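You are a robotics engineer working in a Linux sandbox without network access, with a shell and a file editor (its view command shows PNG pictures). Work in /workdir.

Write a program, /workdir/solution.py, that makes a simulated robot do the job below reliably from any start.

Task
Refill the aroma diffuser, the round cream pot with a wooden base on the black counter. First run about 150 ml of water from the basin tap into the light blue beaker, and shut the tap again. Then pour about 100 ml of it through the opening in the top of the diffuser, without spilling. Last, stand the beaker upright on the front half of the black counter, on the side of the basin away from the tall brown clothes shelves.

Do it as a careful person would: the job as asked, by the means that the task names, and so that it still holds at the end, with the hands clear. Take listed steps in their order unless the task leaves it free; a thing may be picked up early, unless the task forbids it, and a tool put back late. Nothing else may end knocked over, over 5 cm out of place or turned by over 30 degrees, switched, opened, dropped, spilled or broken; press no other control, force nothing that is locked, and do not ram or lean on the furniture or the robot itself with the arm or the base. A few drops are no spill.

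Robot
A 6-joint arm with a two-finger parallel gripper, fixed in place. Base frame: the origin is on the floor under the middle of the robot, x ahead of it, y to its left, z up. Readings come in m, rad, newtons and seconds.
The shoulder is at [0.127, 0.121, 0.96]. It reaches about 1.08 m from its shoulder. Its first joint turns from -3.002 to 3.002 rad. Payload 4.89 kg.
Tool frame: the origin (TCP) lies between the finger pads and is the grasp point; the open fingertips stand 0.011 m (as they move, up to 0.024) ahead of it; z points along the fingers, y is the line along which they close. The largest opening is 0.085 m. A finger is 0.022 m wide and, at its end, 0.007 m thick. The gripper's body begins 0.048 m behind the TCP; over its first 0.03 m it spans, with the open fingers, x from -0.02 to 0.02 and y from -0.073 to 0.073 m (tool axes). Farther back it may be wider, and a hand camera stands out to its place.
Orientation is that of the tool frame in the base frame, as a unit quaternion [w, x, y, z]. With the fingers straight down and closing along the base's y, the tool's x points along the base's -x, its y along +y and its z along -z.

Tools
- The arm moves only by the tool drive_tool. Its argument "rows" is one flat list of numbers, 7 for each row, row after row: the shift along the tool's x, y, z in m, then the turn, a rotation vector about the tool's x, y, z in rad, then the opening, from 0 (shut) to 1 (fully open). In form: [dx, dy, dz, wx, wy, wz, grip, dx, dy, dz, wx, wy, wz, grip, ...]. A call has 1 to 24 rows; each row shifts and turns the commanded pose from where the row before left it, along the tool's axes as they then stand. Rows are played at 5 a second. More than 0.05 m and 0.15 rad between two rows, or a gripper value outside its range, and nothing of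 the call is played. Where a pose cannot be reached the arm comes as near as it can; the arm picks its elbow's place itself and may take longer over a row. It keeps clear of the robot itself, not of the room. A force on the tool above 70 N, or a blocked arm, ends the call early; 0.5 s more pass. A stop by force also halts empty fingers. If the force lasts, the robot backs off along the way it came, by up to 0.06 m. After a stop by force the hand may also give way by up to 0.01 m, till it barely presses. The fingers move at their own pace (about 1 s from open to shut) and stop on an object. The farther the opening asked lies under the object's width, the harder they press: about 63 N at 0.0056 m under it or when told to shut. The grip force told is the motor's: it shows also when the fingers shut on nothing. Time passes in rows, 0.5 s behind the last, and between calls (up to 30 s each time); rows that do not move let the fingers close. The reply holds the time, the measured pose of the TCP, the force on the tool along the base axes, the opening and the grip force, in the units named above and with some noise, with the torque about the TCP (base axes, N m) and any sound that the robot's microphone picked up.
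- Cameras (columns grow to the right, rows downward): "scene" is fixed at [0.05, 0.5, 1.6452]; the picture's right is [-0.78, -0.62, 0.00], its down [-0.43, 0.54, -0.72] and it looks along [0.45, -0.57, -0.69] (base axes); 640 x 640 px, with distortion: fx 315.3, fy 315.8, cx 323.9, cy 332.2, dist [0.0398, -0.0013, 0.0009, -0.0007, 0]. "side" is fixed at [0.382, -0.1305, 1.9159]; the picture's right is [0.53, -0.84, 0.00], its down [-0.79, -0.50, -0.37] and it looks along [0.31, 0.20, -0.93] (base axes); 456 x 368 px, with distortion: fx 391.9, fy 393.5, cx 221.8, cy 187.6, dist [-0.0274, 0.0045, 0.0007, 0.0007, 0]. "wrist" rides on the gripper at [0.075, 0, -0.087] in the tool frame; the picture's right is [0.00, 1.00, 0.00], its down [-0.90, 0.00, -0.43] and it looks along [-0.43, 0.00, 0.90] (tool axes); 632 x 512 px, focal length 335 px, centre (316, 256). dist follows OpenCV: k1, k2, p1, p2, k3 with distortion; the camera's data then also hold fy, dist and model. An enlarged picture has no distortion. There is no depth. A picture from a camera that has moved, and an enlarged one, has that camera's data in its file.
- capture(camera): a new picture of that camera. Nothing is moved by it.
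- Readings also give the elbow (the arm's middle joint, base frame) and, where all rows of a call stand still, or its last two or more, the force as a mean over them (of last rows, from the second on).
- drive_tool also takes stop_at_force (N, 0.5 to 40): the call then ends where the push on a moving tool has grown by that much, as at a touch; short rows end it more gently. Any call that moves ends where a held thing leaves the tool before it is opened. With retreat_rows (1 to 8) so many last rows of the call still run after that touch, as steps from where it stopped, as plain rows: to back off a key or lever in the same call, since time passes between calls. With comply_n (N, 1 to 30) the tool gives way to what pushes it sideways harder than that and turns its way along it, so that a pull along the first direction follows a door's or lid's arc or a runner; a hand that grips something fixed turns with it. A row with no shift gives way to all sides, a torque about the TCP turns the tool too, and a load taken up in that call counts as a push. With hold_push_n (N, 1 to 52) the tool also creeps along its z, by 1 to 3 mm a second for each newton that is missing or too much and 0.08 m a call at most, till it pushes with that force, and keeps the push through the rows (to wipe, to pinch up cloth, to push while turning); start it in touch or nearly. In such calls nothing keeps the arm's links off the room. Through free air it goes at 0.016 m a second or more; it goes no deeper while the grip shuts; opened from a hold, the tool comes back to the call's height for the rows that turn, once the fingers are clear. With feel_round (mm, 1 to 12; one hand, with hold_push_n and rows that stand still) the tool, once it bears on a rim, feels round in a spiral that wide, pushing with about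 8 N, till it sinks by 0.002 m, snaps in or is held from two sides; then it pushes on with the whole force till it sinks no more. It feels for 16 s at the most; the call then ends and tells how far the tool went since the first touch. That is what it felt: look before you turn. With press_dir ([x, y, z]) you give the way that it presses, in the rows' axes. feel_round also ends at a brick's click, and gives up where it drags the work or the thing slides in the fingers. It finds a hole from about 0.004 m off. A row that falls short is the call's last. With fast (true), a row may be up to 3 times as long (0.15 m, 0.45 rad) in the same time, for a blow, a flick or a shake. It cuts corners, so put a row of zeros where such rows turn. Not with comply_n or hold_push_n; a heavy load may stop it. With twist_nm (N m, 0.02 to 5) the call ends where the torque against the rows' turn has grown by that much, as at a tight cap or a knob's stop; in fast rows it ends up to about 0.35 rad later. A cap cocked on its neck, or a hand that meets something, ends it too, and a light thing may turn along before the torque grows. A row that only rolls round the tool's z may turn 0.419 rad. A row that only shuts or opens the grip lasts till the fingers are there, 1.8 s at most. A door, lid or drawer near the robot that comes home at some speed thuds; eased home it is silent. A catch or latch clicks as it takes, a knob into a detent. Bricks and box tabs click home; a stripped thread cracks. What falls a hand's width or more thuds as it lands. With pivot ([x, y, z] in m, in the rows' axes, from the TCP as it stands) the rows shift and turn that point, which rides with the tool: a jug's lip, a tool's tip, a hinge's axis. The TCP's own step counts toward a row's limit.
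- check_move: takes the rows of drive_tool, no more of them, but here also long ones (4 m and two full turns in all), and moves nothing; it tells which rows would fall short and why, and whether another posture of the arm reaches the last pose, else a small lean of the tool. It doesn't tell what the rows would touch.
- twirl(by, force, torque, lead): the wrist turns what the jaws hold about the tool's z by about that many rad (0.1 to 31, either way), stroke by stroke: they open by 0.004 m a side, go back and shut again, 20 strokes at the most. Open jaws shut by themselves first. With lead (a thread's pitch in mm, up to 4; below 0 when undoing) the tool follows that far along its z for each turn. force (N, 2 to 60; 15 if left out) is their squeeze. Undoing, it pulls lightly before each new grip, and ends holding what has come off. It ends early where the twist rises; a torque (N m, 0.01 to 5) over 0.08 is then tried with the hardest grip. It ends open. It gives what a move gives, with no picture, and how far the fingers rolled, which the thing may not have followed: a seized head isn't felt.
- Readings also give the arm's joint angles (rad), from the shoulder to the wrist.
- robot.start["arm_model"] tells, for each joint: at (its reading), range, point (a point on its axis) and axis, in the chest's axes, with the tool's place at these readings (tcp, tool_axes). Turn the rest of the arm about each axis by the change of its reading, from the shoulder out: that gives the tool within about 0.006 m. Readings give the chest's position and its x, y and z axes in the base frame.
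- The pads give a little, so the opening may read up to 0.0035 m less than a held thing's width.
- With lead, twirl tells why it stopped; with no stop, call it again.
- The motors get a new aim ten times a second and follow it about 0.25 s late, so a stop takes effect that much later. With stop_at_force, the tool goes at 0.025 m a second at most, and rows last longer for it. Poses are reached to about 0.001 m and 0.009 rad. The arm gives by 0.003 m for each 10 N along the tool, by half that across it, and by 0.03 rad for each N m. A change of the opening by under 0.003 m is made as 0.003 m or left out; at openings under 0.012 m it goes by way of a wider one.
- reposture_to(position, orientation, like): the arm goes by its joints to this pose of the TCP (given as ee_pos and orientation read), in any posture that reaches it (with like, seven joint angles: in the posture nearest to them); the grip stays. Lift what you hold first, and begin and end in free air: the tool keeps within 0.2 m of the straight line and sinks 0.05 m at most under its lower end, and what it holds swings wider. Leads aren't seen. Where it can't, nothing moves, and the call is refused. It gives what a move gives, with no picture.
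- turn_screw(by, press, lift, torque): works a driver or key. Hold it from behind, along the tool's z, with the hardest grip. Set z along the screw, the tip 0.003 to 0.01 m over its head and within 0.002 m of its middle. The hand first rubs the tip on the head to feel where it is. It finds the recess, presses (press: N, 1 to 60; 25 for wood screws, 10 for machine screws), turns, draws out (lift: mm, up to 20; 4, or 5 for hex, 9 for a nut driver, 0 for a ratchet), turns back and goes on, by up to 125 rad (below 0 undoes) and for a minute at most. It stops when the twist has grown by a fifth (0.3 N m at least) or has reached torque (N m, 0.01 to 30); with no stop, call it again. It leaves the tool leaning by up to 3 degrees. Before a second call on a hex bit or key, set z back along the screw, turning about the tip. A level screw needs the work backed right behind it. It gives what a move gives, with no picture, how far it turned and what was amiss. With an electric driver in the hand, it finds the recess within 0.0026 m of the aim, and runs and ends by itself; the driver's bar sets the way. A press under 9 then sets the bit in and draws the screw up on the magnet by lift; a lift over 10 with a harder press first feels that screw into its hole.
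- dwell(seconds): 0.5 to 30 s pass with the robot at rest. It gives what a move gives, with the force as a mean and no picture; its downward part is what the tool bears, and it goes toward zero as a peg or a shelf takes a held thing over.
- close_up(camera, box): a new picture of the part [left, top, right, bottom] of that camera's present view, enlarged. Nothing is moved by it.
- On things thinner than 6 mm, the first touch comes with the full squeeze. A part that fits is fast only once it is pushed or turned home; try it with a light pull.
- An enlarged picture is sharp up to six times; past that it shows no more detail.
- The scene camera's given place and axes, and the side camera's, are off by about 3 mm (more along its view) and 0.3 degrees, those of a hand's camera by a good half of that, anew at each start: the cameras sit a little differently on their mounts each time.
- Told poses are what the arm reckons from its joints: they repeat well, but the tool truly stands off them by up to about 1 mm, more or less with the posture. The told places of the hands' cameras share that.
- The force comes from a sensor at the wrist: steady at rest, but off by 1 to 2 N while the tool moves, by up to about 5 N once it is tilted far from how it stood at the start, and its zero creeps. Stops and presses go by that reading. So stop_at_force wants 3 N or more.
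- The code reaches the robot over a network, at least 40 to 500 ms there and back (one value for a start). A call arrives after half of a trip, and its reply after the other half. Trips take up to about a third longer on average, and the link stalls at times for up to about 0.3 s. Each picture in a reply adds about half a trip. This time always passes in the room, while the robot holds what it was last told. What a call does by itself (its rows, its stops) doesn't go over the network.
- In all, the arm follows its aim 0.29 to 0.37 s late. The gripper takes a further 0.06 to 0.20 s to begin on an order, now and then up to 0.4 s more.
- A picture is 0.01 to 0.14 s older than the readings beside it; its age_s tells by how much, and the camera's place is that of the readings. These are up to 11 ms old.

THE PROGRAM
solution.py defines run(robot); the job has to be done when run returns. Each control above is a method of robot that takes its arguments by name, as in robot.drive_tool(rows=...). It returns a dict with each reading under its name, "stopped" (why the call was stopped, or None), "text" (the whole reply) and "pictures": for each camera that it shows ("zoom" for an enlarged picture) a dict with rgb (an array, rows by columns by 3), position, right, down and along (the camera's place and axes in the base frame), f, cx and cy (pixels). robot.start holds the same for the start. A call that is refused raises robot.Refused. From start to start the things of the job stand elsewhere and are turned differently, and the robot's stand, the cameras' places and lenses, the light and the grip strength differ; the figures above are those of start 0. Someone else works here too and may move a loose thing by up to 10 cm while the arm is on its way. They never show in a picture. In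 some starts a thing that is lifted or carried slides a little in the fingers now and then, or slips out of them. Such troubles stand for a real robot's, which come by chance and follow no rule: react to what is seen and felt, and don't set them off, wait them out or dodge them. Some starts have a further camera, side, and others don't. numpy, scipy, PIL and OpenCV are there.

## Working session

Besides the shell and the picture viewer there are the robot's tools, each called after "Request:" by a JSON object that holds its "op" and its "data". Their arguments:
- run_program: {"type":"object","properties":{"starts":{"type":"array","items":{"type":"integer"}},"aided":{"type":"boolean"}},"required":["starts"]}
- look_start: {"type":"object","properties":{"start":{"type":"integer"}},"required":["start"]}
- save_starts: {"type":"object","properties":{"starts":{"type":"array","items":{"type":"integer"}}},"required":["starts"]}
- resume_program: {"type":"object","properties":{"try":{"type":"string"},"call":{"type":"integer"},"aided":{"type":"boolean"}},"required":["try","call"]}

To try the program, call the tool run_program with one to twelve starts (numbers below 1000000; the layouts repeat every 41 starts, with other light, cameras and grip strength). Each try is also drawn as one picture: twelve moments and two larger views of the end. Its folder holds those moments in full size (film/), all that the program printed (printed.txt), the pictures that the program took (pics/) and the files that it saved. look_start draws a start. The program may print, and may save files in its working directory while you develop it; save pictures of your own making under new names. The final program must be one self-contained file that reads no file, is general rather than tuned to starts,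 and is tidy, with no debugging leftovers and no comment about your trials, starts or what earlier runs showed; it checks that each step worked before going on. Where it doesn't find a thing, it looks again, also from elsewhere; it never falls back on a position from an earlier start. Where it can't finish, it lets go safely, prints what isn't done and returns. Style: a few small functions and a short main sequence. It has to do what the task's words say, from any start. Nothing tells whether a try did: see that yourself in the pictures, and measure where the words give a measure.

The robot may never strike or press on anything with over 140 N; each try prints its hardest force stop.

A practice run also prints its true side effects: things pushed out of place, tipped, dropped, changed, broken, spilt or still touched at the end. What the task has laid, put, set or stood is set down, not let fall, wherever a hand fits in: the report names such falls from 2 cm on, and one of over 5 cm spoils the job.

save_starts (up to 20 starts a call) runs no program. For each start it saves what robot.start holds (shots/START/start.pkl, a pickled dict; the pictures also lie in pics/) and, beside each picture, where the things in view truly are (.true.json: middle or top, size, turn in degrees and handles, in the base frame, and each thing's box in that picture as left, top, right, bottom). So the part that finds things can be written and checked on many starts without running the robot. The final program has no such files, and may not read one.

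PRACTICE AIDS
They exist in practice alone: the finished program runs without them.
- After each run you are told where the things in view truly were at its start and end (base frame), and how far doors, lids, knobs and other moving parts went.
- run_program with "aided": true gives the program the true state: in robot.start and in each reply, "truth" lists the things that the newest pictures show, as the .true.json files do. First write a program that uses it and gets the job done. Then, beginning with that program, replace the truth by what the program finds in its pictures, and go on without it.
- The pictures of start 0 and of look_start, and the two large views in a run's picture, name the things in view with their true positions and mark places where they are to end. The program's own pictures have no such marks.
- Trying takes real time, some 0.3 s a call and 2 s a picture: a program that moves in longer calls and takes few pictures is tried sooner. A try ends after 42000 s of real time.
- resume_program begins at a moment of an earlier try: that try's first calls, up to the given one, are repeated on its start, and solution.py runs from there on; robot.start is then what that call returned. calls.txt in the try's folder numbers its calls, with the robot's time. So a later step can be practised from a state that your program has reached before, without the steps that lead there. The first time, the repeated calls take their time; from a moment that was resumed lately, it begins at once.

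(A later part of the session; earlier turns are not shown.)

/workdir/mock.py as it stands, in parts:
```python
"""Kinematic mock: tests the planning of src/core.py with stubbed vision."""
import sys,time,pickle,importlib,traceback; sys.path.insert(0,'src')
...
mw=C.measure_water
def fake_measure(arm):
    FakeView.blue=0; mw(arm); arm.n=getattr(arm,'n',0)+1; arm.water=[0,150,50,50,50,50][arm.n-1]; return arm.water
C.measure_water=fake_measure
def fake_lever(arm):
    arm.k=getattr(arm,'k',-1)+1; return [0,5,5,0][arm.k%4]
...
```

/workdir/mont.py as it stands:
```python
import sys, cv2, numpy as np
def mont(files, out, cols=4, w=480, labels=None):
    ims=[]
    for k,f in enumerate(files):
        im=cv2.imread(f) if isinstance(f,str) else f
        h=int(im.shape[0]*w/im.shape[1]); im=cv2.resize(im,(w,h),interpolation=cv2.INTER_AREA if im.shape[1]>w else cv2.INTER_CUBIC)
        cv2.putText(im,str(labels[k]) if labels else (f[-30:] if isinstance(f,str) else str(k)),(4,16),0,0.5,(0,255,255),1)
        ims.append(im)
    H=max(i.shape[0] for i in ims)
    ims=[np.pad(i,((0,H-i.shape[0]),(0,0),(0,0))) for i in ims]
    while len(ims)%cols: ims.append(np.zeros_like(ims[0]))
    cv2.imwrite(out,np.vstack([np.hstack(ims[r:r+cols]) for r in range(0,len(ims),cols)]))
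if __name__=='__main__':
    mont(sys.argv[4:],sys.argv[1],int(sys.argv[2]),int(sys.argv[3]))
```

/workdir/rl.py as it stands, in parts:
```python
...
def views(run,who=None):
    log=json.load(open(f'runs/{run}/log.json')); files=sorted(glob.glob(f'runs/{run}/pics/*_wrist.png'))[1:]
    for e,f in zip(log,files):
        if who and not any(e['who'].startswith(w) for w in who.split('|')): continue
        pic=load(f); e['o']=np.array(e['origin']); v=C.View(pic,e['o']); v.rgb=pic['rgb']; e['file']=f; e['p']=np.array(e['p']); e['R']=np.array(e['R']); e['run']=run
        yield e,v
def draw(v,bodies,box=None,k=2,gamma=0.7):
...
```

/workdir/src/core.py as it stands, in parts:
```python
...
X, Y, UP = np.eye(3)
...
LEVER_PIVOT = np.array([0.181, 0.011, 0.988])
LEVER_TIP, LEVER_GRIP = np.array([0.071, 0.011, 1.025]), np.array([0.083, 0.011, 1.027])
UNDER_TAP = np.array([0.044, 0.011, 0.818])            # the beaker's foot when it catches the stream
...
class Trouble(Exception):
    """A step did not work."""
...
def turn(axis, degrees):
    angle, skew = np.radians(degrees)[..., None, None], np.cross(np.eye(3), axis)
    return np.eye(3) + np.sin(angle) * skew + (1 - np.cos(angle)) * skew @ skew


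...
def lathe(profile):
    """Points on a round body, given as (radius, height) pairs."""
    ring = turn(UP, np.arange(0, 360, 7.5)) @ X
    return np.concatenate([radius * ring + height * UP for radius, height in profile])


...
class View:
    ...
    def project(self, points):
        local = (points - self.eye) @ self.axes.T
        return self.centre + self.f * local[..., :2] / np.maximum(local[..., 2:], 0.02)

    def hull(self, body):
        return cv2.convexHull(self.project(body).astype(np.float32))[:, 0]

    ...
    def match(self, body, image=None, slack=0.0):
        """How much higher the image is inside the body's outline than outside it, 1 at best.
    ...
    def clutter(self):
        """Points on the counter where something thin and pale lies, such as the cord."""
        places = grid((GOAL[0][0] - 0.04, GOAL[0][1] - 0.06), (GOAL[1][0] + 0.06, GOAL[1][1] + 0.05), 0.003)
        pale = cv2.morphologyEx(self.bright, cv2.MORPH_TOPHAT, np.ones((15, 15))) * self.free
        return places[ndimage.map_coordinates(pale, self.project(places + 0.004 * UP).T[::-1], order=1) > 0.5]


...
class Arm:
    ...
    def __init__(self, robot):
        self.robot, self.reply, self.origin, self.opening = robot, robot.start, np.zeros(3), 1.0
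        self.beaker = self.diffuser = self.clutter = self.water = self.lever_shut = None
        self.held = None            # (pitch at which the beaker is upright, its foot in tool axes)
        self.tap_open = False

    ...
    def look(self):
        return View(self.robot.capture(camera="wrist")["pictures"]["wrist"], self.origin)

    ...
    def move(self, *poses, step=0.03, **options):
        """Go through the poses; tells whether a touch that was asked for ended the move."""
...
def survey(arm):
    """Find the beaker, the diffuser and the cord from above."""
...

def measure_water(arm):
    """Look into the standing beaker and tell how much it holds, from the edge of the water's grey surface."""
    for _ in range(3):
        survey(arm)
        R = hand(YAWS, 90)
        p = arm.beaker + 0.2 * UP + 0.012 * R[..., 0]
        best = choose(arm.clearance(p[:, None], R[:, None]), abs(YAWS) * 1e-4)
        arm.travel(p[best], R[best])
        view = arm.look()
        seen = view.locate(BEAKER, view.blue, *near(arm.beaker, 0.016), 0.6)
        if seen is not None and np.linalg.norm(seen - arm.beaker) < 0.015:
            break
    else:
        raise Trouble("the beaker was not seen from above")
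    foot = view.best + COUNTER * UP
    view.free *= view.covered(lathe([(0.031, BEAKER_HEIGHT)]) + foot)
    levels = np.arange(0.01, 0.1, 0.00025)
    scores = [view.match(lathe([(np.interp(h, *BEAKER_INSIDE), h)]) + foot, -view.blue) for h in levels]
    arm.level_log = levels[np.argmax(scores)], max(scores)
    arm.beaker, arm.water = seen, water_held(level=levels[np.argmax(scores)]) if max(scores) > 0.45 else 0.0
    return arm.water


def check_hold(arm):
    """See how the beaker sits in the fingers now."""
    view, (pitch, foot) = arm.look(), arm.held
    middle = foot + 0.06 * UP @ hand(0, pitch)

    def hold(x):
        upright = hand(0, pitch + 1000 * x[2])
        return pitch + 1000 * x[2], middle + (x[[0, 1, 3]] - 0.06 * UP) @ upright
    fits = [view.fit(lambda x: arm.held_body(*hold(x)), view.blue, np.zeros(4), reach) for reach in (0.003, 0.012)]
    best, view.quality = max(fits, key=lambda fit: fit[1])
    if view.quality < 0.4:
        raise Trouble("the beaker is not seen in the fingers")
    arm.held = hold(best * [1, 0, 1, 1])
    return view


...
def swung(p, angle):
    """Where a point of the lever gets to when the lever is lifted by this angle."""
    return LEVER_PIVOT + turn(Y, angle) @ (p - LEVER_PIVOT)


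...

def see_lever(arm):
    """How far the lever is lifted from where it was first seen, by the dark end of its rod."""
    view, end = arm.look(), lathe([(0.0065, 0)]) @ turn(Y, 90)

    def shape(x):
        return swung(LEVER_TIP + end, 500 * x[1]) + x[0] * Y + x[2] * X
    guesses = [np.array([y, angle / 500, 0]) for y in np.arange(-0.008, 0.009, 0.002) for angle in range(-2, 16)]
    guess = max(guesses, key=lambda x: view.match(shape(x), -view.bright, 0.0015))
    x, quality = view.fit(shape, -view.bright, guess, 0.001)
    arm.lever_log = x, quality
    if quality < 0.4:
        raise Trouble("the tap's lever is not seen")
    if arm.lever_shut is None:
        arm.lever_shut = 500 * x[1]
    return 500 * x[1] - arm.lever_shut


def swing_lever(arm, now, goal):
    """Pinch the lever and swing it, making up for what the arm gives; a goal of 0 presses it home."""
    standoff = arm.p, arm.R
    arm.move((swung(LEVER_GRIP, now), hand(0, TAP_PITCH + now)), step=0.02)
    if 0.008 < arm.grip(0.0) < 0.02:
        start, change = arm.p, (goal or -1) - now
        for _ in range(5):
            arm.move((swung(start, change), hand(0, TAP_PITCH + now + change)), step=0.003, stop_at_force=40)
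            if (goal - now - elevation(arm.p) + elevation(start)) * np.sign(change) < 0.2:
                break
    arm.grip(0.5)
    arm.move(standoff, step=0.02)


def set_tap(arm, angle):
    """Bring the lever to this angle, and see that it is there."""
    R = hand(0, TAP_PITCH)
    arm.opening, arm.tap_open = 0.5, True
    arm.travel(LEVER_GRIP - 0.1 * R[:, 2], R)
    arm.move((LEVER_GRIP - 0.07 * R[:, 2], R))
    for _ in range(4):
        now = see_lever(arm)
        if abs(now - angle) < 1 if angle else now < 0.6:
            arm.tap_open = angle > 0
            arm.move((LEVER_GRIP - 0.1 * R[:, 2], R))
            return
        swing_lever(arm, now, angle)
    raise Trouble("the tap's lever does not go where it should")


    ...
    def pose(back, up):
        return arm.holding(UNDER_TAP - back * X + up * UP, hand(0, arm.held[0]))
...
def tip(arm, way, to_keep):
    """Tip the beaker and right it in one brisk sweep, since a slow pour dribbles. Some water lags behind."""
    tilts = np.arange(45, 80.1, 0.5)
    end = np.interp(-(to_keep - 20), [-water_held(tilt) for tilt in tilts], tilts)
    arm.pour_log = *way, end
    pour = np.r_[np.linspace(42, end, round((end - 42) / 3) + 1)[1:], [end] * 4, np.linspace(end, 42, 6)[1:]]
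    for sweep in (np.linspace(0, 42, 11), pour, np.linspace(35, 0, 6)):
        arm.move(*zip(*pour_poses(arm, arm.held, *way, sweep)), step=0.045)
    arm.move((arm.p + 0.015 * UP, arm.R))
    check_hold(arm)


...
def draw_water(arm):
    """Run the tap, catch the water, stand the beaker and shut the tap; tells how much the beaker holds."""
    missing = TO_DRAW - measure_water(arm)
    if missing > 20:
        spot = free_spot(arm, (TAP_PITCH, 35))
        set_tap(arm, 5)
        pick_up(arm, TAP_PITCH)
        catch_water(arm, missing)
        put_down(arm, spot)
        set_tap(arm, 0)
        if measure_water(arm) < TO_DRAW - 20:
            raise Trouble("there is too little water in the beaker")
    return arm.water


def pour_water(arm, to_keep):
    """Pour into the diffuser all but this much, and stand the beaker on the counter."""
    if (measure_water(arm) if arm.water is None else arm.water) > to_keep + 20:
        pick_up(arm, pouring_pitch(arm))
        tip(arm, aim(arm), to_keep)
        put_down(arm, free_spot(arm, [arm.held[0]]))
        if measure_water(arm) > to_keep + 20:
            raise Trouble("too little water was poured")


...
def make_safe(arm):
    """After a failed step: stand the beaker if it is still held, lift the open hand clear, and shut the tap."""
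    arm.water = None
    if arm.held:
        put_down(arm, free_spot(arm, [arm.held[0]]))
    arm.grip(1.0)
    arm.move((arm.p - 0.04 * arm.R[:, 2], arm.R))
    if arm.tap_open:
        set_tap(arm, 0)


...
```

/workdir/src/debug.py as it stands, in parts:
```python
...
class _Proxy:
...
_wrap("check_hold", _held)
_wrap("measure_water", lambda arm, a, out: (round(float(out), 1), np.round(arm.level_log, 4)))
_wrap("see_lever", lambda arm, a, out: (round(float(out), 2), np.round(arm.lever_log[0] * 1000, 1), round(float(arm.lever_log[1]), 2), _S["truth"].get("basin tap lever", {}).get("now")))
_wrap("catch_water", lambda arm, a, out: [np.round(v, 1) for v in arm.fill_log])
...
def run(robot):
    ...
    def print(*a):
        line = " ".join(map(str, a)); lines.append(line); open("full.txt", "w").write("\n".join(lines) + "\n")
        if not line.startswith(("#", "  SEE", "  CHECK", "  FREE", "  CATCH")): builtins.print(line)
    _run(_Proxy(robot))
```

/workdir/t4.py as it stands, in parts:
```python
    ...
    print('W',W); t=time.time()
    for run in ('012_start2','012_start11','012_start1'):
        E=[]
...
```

```bash
cd /workdir && python3 - <<'E'
s=open('src/core.py').read()
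s=s.replace("return LEVER_PIVOT + turn(Y, angle) @ (p - LEVER_PIVOT)","return LEVER_PIVOT + (p - LEVER_PIVOT) @ turn(Y, angle).T")
s=s.replace("""        self.beaker = self.diffuser = self.clutter = self.water = self.lever_shut = None
""","""        self.beaker = self.diffuser = self.clutter = self.lever_shut = None
        self.water = 0.0            # in the beaker; None until measured after a change
""")
s=s.replace('''def measure_water(arm):
    """Look into the standing beaker and tell how much it holds, from the edge of the water's grey surface."""
    for _ in range(3):''','''def measure_water(arm):
    """Look into the standing beaker and tell how much it holds, from the edge of the water's grey surface."""
    if arm.water is not None:
        return arm.water
    for _ in range(3):''')
s=s.replace("""        check_hold(arm)
        arm.move(pose(0.07, 0), pose(0, 0), step=0.02)
""","""        check_hold(arm)
        arm.water = None
        arm.move(pose(0.07, 0), pose(0, 0), step=0.02)
""")
s=s.replace("""    arm.pour_log = *way, end
""","""    arm.pour_log = *way, end
    arm.water = None
""")
s=s.replace("""    if (measure_water(arm) if arm.water is None else arm.water) > to_keep + 20:""","""    if measure_water(arm) > to_keep + 20:""")
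s=s.replace("""    arm.water = None
    if arm.held:
        put_down""","""    if arm.held:
        put_down""")
s=s.replace("""    if missing > 20:
        spot = free_spot""","""    if missing > 20:
        survey(arm)
        spot = free_spot""")
open('src/core.py','w').write(s)
m=open('mock.py').read()
m=m.replace("FakeView.blue=0; mw(arm); arm.n=getattr(arm,'n',0)+1; arm.water=[0,150,50,50,50,50][arm.n-1]; return arm.water",
"""FakeView.blue=0
    if arm.water is not None: return arm.water
    mw(arm); arm.n=getattr(arm,'n',0)+1; arm.water=[150,50,50,50,50][arm.n-1]; return arm.water""")
open('mock.py','w').write(m)
E
python3 mock.py 2>&1 | cut -c1-230
cat > t6.py <<'E'
from rl import *
class A: pass
for run in ['012_start2','012_start11','012_start1']:
    a=A(); a.lever_shut=None
    for e,v in views(run,'set_tap|see_lever'):
        a.look=lambda:v
        try: print(run,e['n'],e['p'].round(3),round(C.see_lever(a),2),np.round(a.lever_log[0]*1000,1),round(a.lever_log[1],2),e['truth'].get('basin tap lever',{}).get('now'))
        except Exception as x: print(run,e['n'],repr(x),getattr(a,'lever_log',None))
E
python3 t6.py
```

```text
Done: drew 150 ml, poured 100 ml and stood the beaker on the counter.
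0 B [-0.15  0.56] D [0.01 0.33] end [-0.16  0.43] pour [-75.  15.  77.] [(12, 'travel<aim'), (12, 'travel<put_down')] t 126 jump 0.29 cpu 0.9
Done: drew 150 ml, poured 100 ml and stood the beaker on the counter.
1 B [-0.15  0.57] D [0.   0.52] end [-0.15  0.43] pour [-15.  30.  77.] [(8, 'aim<pour_water'), (9, 'pouring_pitch<pour_water')] t 124 jump 0.3 cpu 0.8
Done: drew 150 ml, poured 100 ml and stood the beaker on the counter.
2 B [-0.16  0.45] D [0.02 0.37] end [-0.15  0.43] pour [ 75. -15.  77.] [(12, 'travel<aim'), (12, 'travel<put_down')] t 125 jump 0.29 cpu 0.8
Done: drew 150 ml, poured 100 ml and stood the beaker on the counter.
3 B [-0.24  0.52] D [-0.05  0.41] end [-0.17  0.43] pour [75.  0. 77.] [(12, 'travel<aim'), (12, 'travel<put_down')] t 128 jump 0.29 cpu 0.8
Done: drew 150 ml, poured 100 ml and stood the beaker on the counter.
4 B [-0.19  0.45] D [0.01 0.36] end [-0.15  0.43] pour [ 75. -15.  77.] [(12, 'travel<aim'), (12, 'travel<put_down')] t 125 jump 0.3 cpu 0.8
Done: drew 150 ml, poured 100 ml and stood the beaker on the counter.
5 B [-0.25  0.53] D [-0.05  0.45] end [-0.17  0.4 ] pour [75.  0. 77.] [(12, 'travel<aim'), (12, 'travel<put_down')] t 126 jump 0.29 cpu 0.8
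Done: drew 150 ml, poured 100 ml and stood the beaker on the counter.
6 B [-0.16  0.47] D [0.   0.36] end [-0.16  0.43] pour [-60.  15.  77.] [(12, 'travel<aim'), (12, 'travel<put_down')] t 124 jump 0.28 cpu 0.8
Done: drew 150 ml, poured 100 ml and stood the beaker on the counter.
7 B [-0.16  0.49] D [-0.01  0.37] end [-0.15  0.43] pour [ 60. -15.  77.] [(12, 'travel<aim'), (12, 'travel<put_down')] t 125 jump 0.3 cpu 0.8
Done: drew 150 ml, poured 100 ml and stood the beaker on the counter.
8 B [-0.26  0.49] D [-0.04  0.44] end [-0.17  0.43] pour [75.  0. 77.] [(12, 'travel<aim'), (12, 'travel<put_down')] t 128 jump 0.29 cpu 0.8
Done: drew 150 ml, poured 100 ml and stood the beaker on the counter.
9 B [-0.24  0.49] D [-0.04  0.33] end [-0.15  0.43] pour [75.  0. 77.] [(12, 'travel<aim'), (12, 'travel<put_down')] t 128 jump 0.3 cpu 0.8
Done: drew 150 ml, poured 100 ml and stood the beaker on the counter.
10 B [-0.12  0.53] D [-0.2   0.34] end [-0.11  0.49] pour [ 0.  0. 77.] [(12, 'travel<aim'), (12, 'travel<put_down')] t 126 jump 0.27 cpu 0.8
Done: drew 150 ml, poured 100 ml and stood the beaker on the counter.
11 B [0.02 0.46] D [-0.2   0.53] end [-0.14  0.43] pour [15. 15. 77.] [(12, 'travel<aim'), (12, 'travel<put_down')] t 127 jump 0.28 cpu 0.8
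Done: drew 150 ml, poured 100 ml and stood the beaker on the counter.
12 B [-0.18  0.55] D [-0.17  0.41] end [-0.08  0.33] pour [ 0.  0. 77.] [(12, 'travel<aim'), (12, 'travel<put_down')] t 130 jump 0.25 cpu 0.8
Done: drew 150 ml, poured 100 ml and stood the beaker on the counter.
13 B [-0.17  0.3 ] D [-0.03  0.49] end [-0.15  0.42] pour [-30.  30.  77.] [(9, 'aim<pour_water'), (9, 'pouring_pitch<pour_water')] t 122 jump 0.28 cpu 0.8
Done: drew 150 ml, poured 100 ml and stood the beaker on the counter.
14 B [-0.18  0.51] D [-0.02  0.38] end [-0.15  0.43] pour [90.  0. 77.] [(12, 'travel<aim'), (12, 'travel<put_down')] t 128 jump 0.29 cpu 0.8
Done: drew 150 ml, poured 100 ml and stood the beaker on the counter.
15 B [-0.2   0.55] D [-0.11  0.42] end [-0.23  0.45] pour [ 0.  0. 77.] [(12, 'travel<aim'), (12, 'travel<put_down')] t 126 jump 0.26 cpu 0.8
Done: drew 150 ml, poured 100 ml and stood the beaker on the counter.
16 B [-0.2   0.32] D [0.02 0.48] end [-0.16  0.43] pour [-30.  30.  77.] [(9, 'aim<pour_water'), (9, 'pouring_pitch<pour_water')] t 123 jump 0.3 cpu 0.8
Done: drew 150 ml, poured 100 ml and stood the beaker on the counter.
17 B [-0.15  0.53] D [-0.14  0.32] end [-0.16  0.46] pour [ 0.  0. 77.] [(12, 'travel<aim'), (12, 'travel<put_down')] t 128 jump 0.28 cpu 0.8
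Done: drew 150 ml, poured 100 ml and stood the beaker on the counter.
18 B [-0.21  0.29] D [-0.15  0.52] end [-0.15  0.39] pour [ 0. 15. 77.] [(12, 'travel<aim'), (12, 'travel<put_down')] t 123 jump 0.29 cpu 0.8
Done: drew 150 ml, poured 100 ml and stood the beaker on the counter.
19 B [-0.14  0.49] D [-0.01  0.49] end [-0.16  0.43] pour [-30.  30.  77.] [(9, 'aim<pour_water'), (10, 'pouring_pitch<pour_water')] t 126 jump 0.3 cpu 0.9
Done: drew 150 ml, poured 100 ml and stood the beaker on the counter.
20 B [-0.01  0.35] D [-0.06  0.52] end [-0.16  0.43] pour [-15.  15.  77.] [(8, 'aim<pour_water'), (8, 'travel<aim')] t 121 jump 0.3 cpu 0.8
Done: drew 150 ml, poured 100 ml and stood the beaker on the counter.
21 B [-0.25  0.37] D [0.03 0.4 ] end [-0.16  0.43] pour [ 75. -15.  77.] [(12, 'travel<aim'), (12, 'travel<put_down')] t 125 jump 0.3 cpu 0.8
Done: drew 150 ml, poured 100 ml and stood the beaker on the counter.
22 B [-0.21  0.48] D [-0.    0.42] end [-0.16  0.43] pour [ 60. -15.  77.] [(12, 'travel<aim'), (12, 'travel<put_down')] t 125 jump 0.3 cpu 0.8
Done: drew 150 ml, poured 100 ml and stood the beaker on the counter.
23 B [-0.24  0.31] D [-0.03  0.5 ] end [-0.15  0.43] pour [-30.  30.  77.] [(9, 'aim<pour_water'), (9, 'pouring_pitch<pour_water')] t 123 jump 0.29 cpu 0.8
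Done: drew 150 ml, poured 100 ml and stood the beaker on the counter.
24 B [-0.21  0.44] D [-0.07  0.43] end [-0.19  0.42] pour [60.  0. 77.] [(12, 'travel<aim'), (12, 'travel<put_down')] t 126 jump 0.27 cpu 0.8
Done: drew 150 ml, poured 100 ml and stood the beaker on the counter.
25 B [-0.16  0.54] D [0.01 0.38] end [-0.15  0.43] pour [ 75. -15.  77.] [(12, 'travel<aim'), (12, 'travel<put_down')] t 127 jump 0.3 cpu 0.8
Done: drew 150 ml, poured 100 ml and stood the beaker on the counter.
26 B [-0.18  0.48] D [-0.04  0.45] end [-0.17  0.43] pour [75.  0. 77.] [(12, 'travel<aim'), (12, 'travel<put_down')] t 126 jump 0.29 cpu 0.8
Done: drew 150 ml, poured 100 ml and stood the beaker on the counter.
27 B [-0.21  0.52] D [-0.04  0.5 ] end [-0.15  0.42] pour [-30.  30.  77.] [(9, 'aim<pour_water'), (9, 'pouring_pitch<pour_water')] t 125 jump 0.3 cpu 0.8
Done: drew 150 ml, poured 100 ml and stood the beaker on the counter.
28 B [-0.23  0.51] D [-0.13  0.32] end [-0.18  0.44] pour [ 0.  0. 77.] [(12, 'travel<aim'), (12, 'travel<put_down')] t 129 jump 0.25 cpu 0.8
Done: drew 150 ml, poured 100 ml and stood the beaker on the counter.
29 B [-0.03  0.47] D [-0.21  0.5 ] end [-0.12  0.4 ] pour [ 0.  0. 77.] [(12, 'travel<aim'), (12, 'travel<put_down')] t 128 jump 0.26 cpu 0.8
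Done: drew 150 ml, poured 100 ml and stood the beaker on the counter.
30 B [-0.22  0.3 ] D [-0.05  0.42] end [-0.17  0.44] pour [75.  0. 77.] [(12, 'travel<aim'), (12, 'travel<put_down')] t 125 jump 0.29 cpu 0.8
Done: drew 150 ml, poured 100 ml and stood the beaker on the counter.
31 B [-0.19  0.31] D [-0.05  0.53] end [-0.15  0.43] pour [-15.  30.  77.] [(9, 'aim<pour_water'), (9, 'pouring_pitch<pour_water')] t 123 jump 0.29 cpu 0.8
Done: drew 150 ml, poured 100 ml and stood the beaker on the counter.
32 B [-0.13  0.38] D [-0.18  0.54] end [-0.14  0.43] pour [30. 15. 77.] [(12, 'travel<aim'), (12, 'travel<put_down')] t 124 jump 0.23 cpu 0.8
Done: drew 150 ml, poured 100 ml and stood the beaker on the counter.
33 B [-0.22  0.5 ] D [0.02 0.34] end [-0.15  0.43] pour [ 75. -15.  77.] [(12, 'travel<aim'), (12, 'travel<put_down')] t 126 jump 0.29 cpu 0.8
Done: drew 150 ml, poured 100 ml and stood the beaker on the counter.
34 B [-0.25  0.49] D [-0.03  0.49] end [-0.15  0.43] pour [-30.  30.  77.] [(9, 'aim<pour_water'), (9, 'pouring_pitch<pour_water')] t 125 jump 0.29 cpu 1.1
Done: drew 150 ml, poured 100 ml and stood the beaker on the counter.
35 B [-0.19  0.51] D [-0.02  0.47] end [-0.15  0.43] pour [105. -15.  77.] [(12, 'travel<aim'), (12, 'travel<put_down')] t 129 jump 0.29 cpu 0.8
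Done: drew 150 ml, poured 100 ml and stood the beaker on the counter.
36 B [-0.22  0.57] D [0.01 0.44] end [-0.16  0.42] pour [ 75. -15.  77.] [(8, 'travel<catch_water'), (12, 'travel<aim')] t 126 jump 0.3 cpu 0.8
Done: drew 150 ml, poured 100 ml and stood the beaker on the counter.
37 B [-0.14  0.32] D [-0.06  0.46] end [-0.17  0.4 ] pour [60.  0. 77.] [(12, 'travel<aim'), (12, 'travel<put_down')] t 123 jump 0.29 cpu 0.9
Done: drew 150 ml, poured 100 ml and stood the beaker on the counter.
38 B [-0.2   0.53] D [0.   0.33] end [-0.16  0.42] pour [-60.  15.  77.] [(12, 'travel<aim'), (12, 'travel<put_down')] t 125 jump 0.29 cpu 0.8
Done: drew 150 ml, poured 100 ml and stood the beaker on the counter.
39 B [-0.23  0.36] D [-0.14  0.5 ] end [-0.2   0.38] pour [ 0.  0. 77.] [(12, 'travel<aim'), (12, 'travel<put_down')] t 124 jump 0.28 cpu 0.8
Done: drew 150 ml, poured 100 ml and stood the beaker on the counter.
40 B [-0.15  0.4 ] D [-0.02  0.45] end [-0.15  0.43] pour [90.  0. 77.] [(12, 'travel<aim'), (12, 'travel<put_down')] t 126 jump 0.3 cpu 0.8
012_start2 9 [0.043 0.013 1.084] 0.0 [ 0.5  3.7 -1.4] 0.8 -0.0
012_start2 15 [0.043 0.015 1.085] 2.8 [ 0.2  9.3 -0.1] 0.57 4.9
012_start2 49 [0.042 0.013 1.084] 4.85 [ 0.5 13.4 -1.3] 0.54 4.9
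012_start2 55 [0.042 0.014 1.083] -0.1 [ 0.6  3.5 -1.3] 0.79 0.0
012_start11 9 [0.043 0.013 1.084] 0.0 [-1.   3.4 -2.4] 0.79 -0.0
012_start11 16 [0.043 0.016 1.086] 2.79 [-0.8  9.  -0.1] 0.56 4.9
012_start11 50 [0.043 0.014 1.085] 5.04 [-0.9 13.5 -2.7] 0.62 4.9
012_start11 56 [0.042 0.016 1.083] -0.12 [-1.   3.2 -1.9] 0.73 0.0
012_start1 9 [0.044 0.014 1.084] 0.0 [ 1.5  3.3 -2.2] 0.78 -0.0
012_start1 16 [0.043 0.015 1.084] 4.96 [ 1.8 13.2 -1.8] 0.53 5.3
012_start1 51 [0.043 0.014 1.084] 4.96 [ 1.8 13.2 -1.5] 0.51 5.3
012_start1 57 [0.041 0.014 1.083] -0.03 [ 1.5  3.2 -2.4] 0.78 0.0
```

```bash
cd /workdir && cat > t6.py <<'E'
from rl import *
class A: pass
ims=[]
for run in ['012_start2','012_start11','012_start1']:
    a=A(); a.lever_shut=None
    for e,v in views(run,'set_tap|see_lever'):
        a.look=lambda:v
        r=C.see_lever(a); x=a.lever_log[0]
        end=C.lathe([(0.0065, 0)]) @ C.turn(C.Y, 90)
        b=C.swung(C.LEVER_TIP + end, 500 * x[1]) + x[0] * C.Y + x[2] * C.X
        u=v.project(C.LEVER_TIP)
        ims.append(draw(v,[b],(u[0]-45,u[1]-75,u[0]+45,u[1]+35),4))
rows=[np.hstack(ims[i:i+4]) for i in range(0,12,4)]
cv2.imwrite('/tmp/lv.png',np.vstack(rows))
E
python3 t6.py
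```

```text
(no output)
```

View /tmp/lv.png

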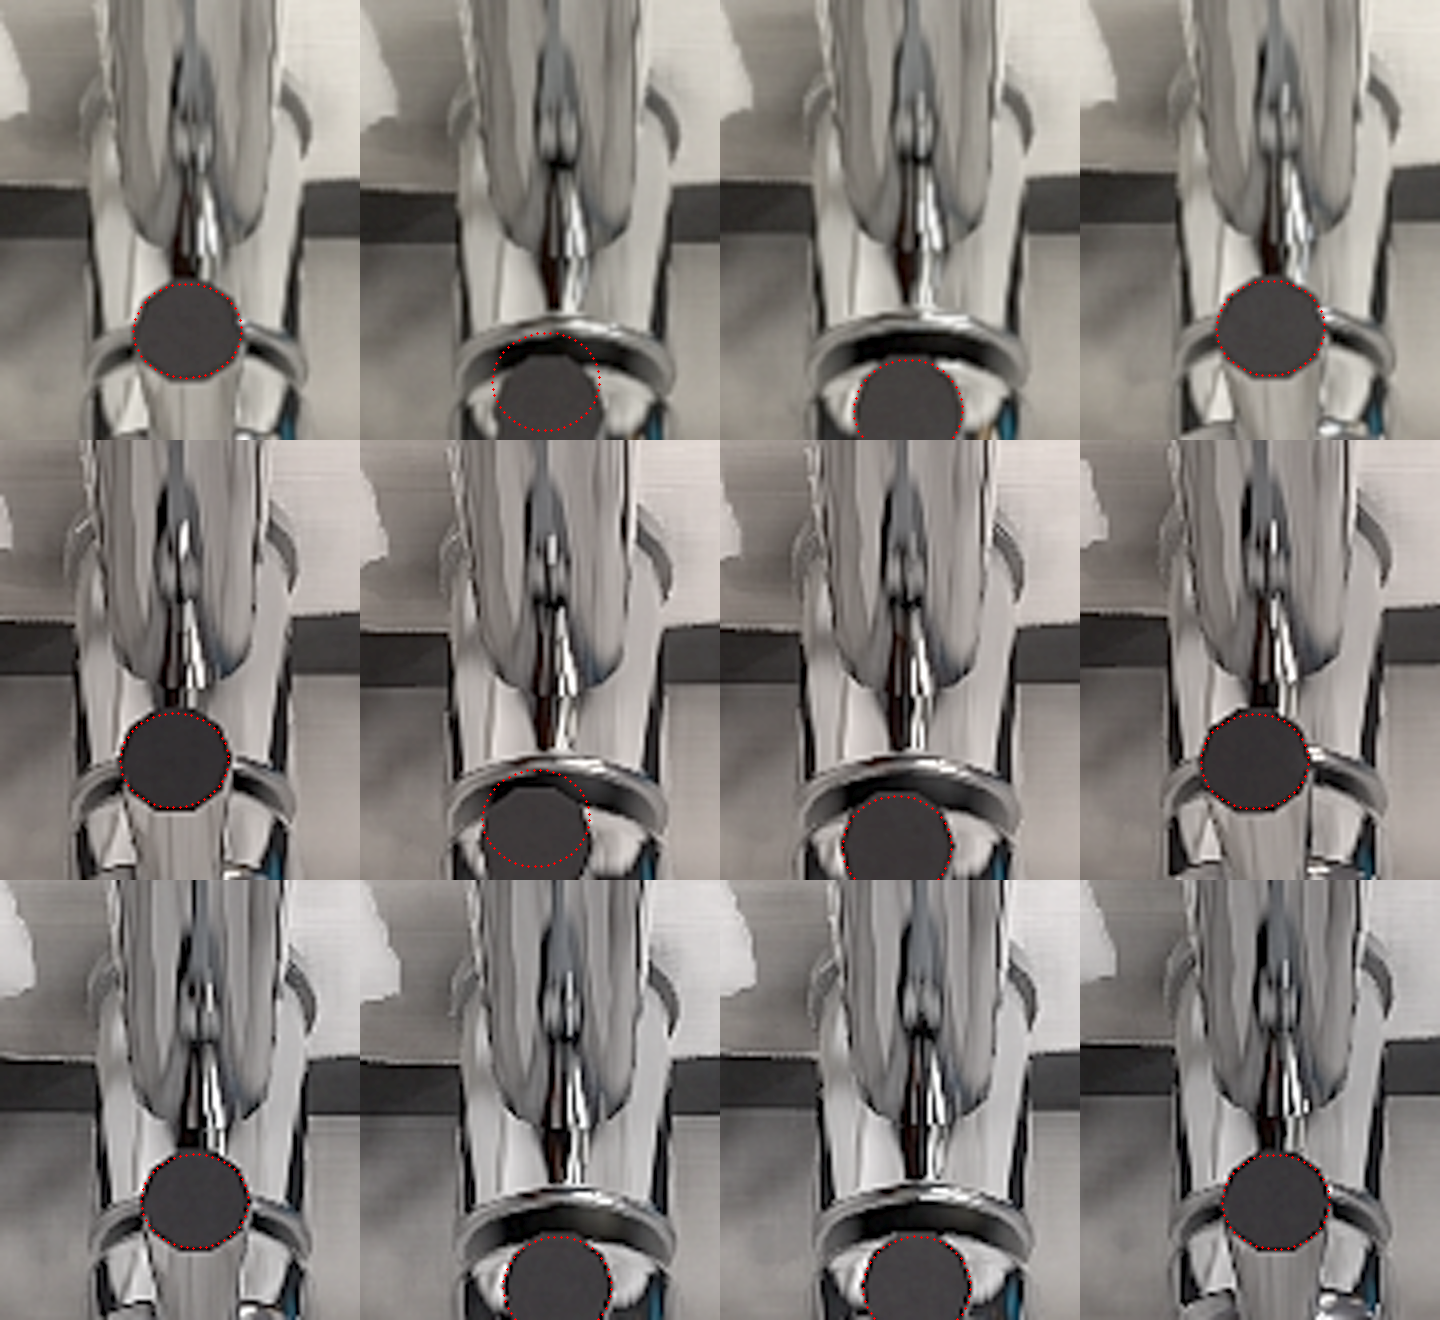

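```bash
cd /workdir && python3 - <<'E'
s=open('src/core.py').read()
a=s.index("def see_lever(arm):"); b=s.index("def swing_lever")
s=s[:a]+'''def see_lever(arm):
    """How far the lever is lifted from where it was first seen, by the flat dark end of its rod."""
    view, end = arm.look(), LEVER_TIP + lathe([(0.0065, 0), (0.0055, 0), (0.003, 0)]) @ turn(Y, 90)

    def likeness(angle, aside):
        disc = swung(end, angle) + aside * Y
        return view.match(disc, -view.bright, 0.001) - 2 * view.at(view.bright, disc[len(disc) // 3:]).std()
    angle, aside = max(itertools.product(np.arange(-2, 16, 0.25), np.arange(-0.007, 0.008, 0.001)),
                       key=lambda guess: likeness(*guess))
    arm.lever_log = np.array([aside, angle / 1000]), likeness(angle, aside)
    if likeness(angle, aside) < 0.2:
        raise Trouble("the tap's lever is not seen")
    if arm.lever_shut is None:
        arm.lever_shut = angle
    return angle - arm.lever_shut


'''+s[b:]
s=s.replace('''    def hull(self, body):''','''    def at(self, image, points):
        return ndimage.map_coordinates(image, self.project(points).T[::-1], order=1)

    def hull(self, body):''')
s=s.replace("places[ndimage.map_coordinates(pale, self.project(places + 0.004 * UP).T[::-1], order=1) > 0.5]","places[self.at(pale, places + 0.004 * UP) > 0.5]")
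s=s.replace("LEVER_TIP, LEVER_GRIP = np.array([0.071, 0.011, 1.025])","LEVER_TIP, LEVER_GRIP = np.array([0.069, 0.011, 1.025])")
open('src/core.py','w').write(s)
E
cat > t6.py <<'E'
from rl import *
import time
class A: pass
ims=[]
for run in sys.argv[1:]:
    a=A(); a.lever_shut=None
    for e,v in views(run,'set_tap|see_lever'):
        a.look=lambda:v; t=time.time()
        try: r=C.see_lever(a)
        except C.Trouble: r=None
        x=a.lever_log[0]
        print(run,e['n'],r,(x*1000).round(2),round(a.lever_log[1],2),e['truth'].get('basin tap lever',{}).get('now'),round(time.time()-t,2))
        end=C.lathe([(0.0065, 0)]) @ C.turn(C.Y, 90)
        b=C.swung(C.LEVER_TIP + end, 1000 * x[1]) + x[0] * C.Y
        u=v.project(C.LEVER_TIP)
        ims.append(draw(v,[b],(u[0]-35,u[1]-25,u[0]+35,u[1]+65),3))
while len(ims)%8: ims.append(ims[0]*0)
cv2.imwrite('/tmp/lv.png',np.vstack([np.hstack(ims[i:i+8]) for i in range(0,len(ims),8)]))
E
python3 t6.py 012_start2 012_start11 012_start1
```

```text
012_start2 9 0.0 [1.   2.25] 0.66 -0.0 0.4
012_start2 15 4.75 [1. 7.] 0.41 4.9 0.4
012_start2 49 4.75 [1. 7.] 0.53 4.9 0.4
012_start2 55 -0.25 [0. 2.] 0.7 0.0 0.41
012_start11 9 0.0 [-1.   1.5] 0.74 -0.0 0.4
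012_start11 16 5.25 [-1.    6.75] 0.51 4.9 0.41
012_start11 50 5.5 [-1.  7.] 0.55 4.9 0.4
012_start11 56 0.25 [-1.    1.75] 0.72 0.0 0.41
012_start1 9 0.0 [1.   1.75] 0.61 -0.0 0.41
012_start1 16 5.25 [2. 7.] 0.54 5.3 0.41
012_start1 51 5.25 [2. 7.] 0.55 5.3 0.42
012_start1 57 -0.25 [1.  1.5] 0.61 0.0 0.42
```

```bash
cd /workdir && sed -i 's/if angle else now < 0.6:/if angle else now < 0.8:/' src/core.py && sed -i 's/np.round(arm.lever_log\[0\] \* 1000, 1), round(float(arm.lever_log\[1\]), 2)/np.round(arm.lever_log[0] * 1000, 1).tolist(), round(float(arm.lever_log[1]), 2)/' src/debug.py && sed -i 's/np.round(arm.level_log, 4)/np.round(getattr(arm, "level_log", 0), 4)/' src/debug.py && sed -i 's/"  FREE", "  CATCH")/"  FREE", "  CATCH", "  MEAS0")/' src/debug.py && cat src/core.py src/debug.py > solution.py && python3 -c "import solution"
```

```text
(no output)
```

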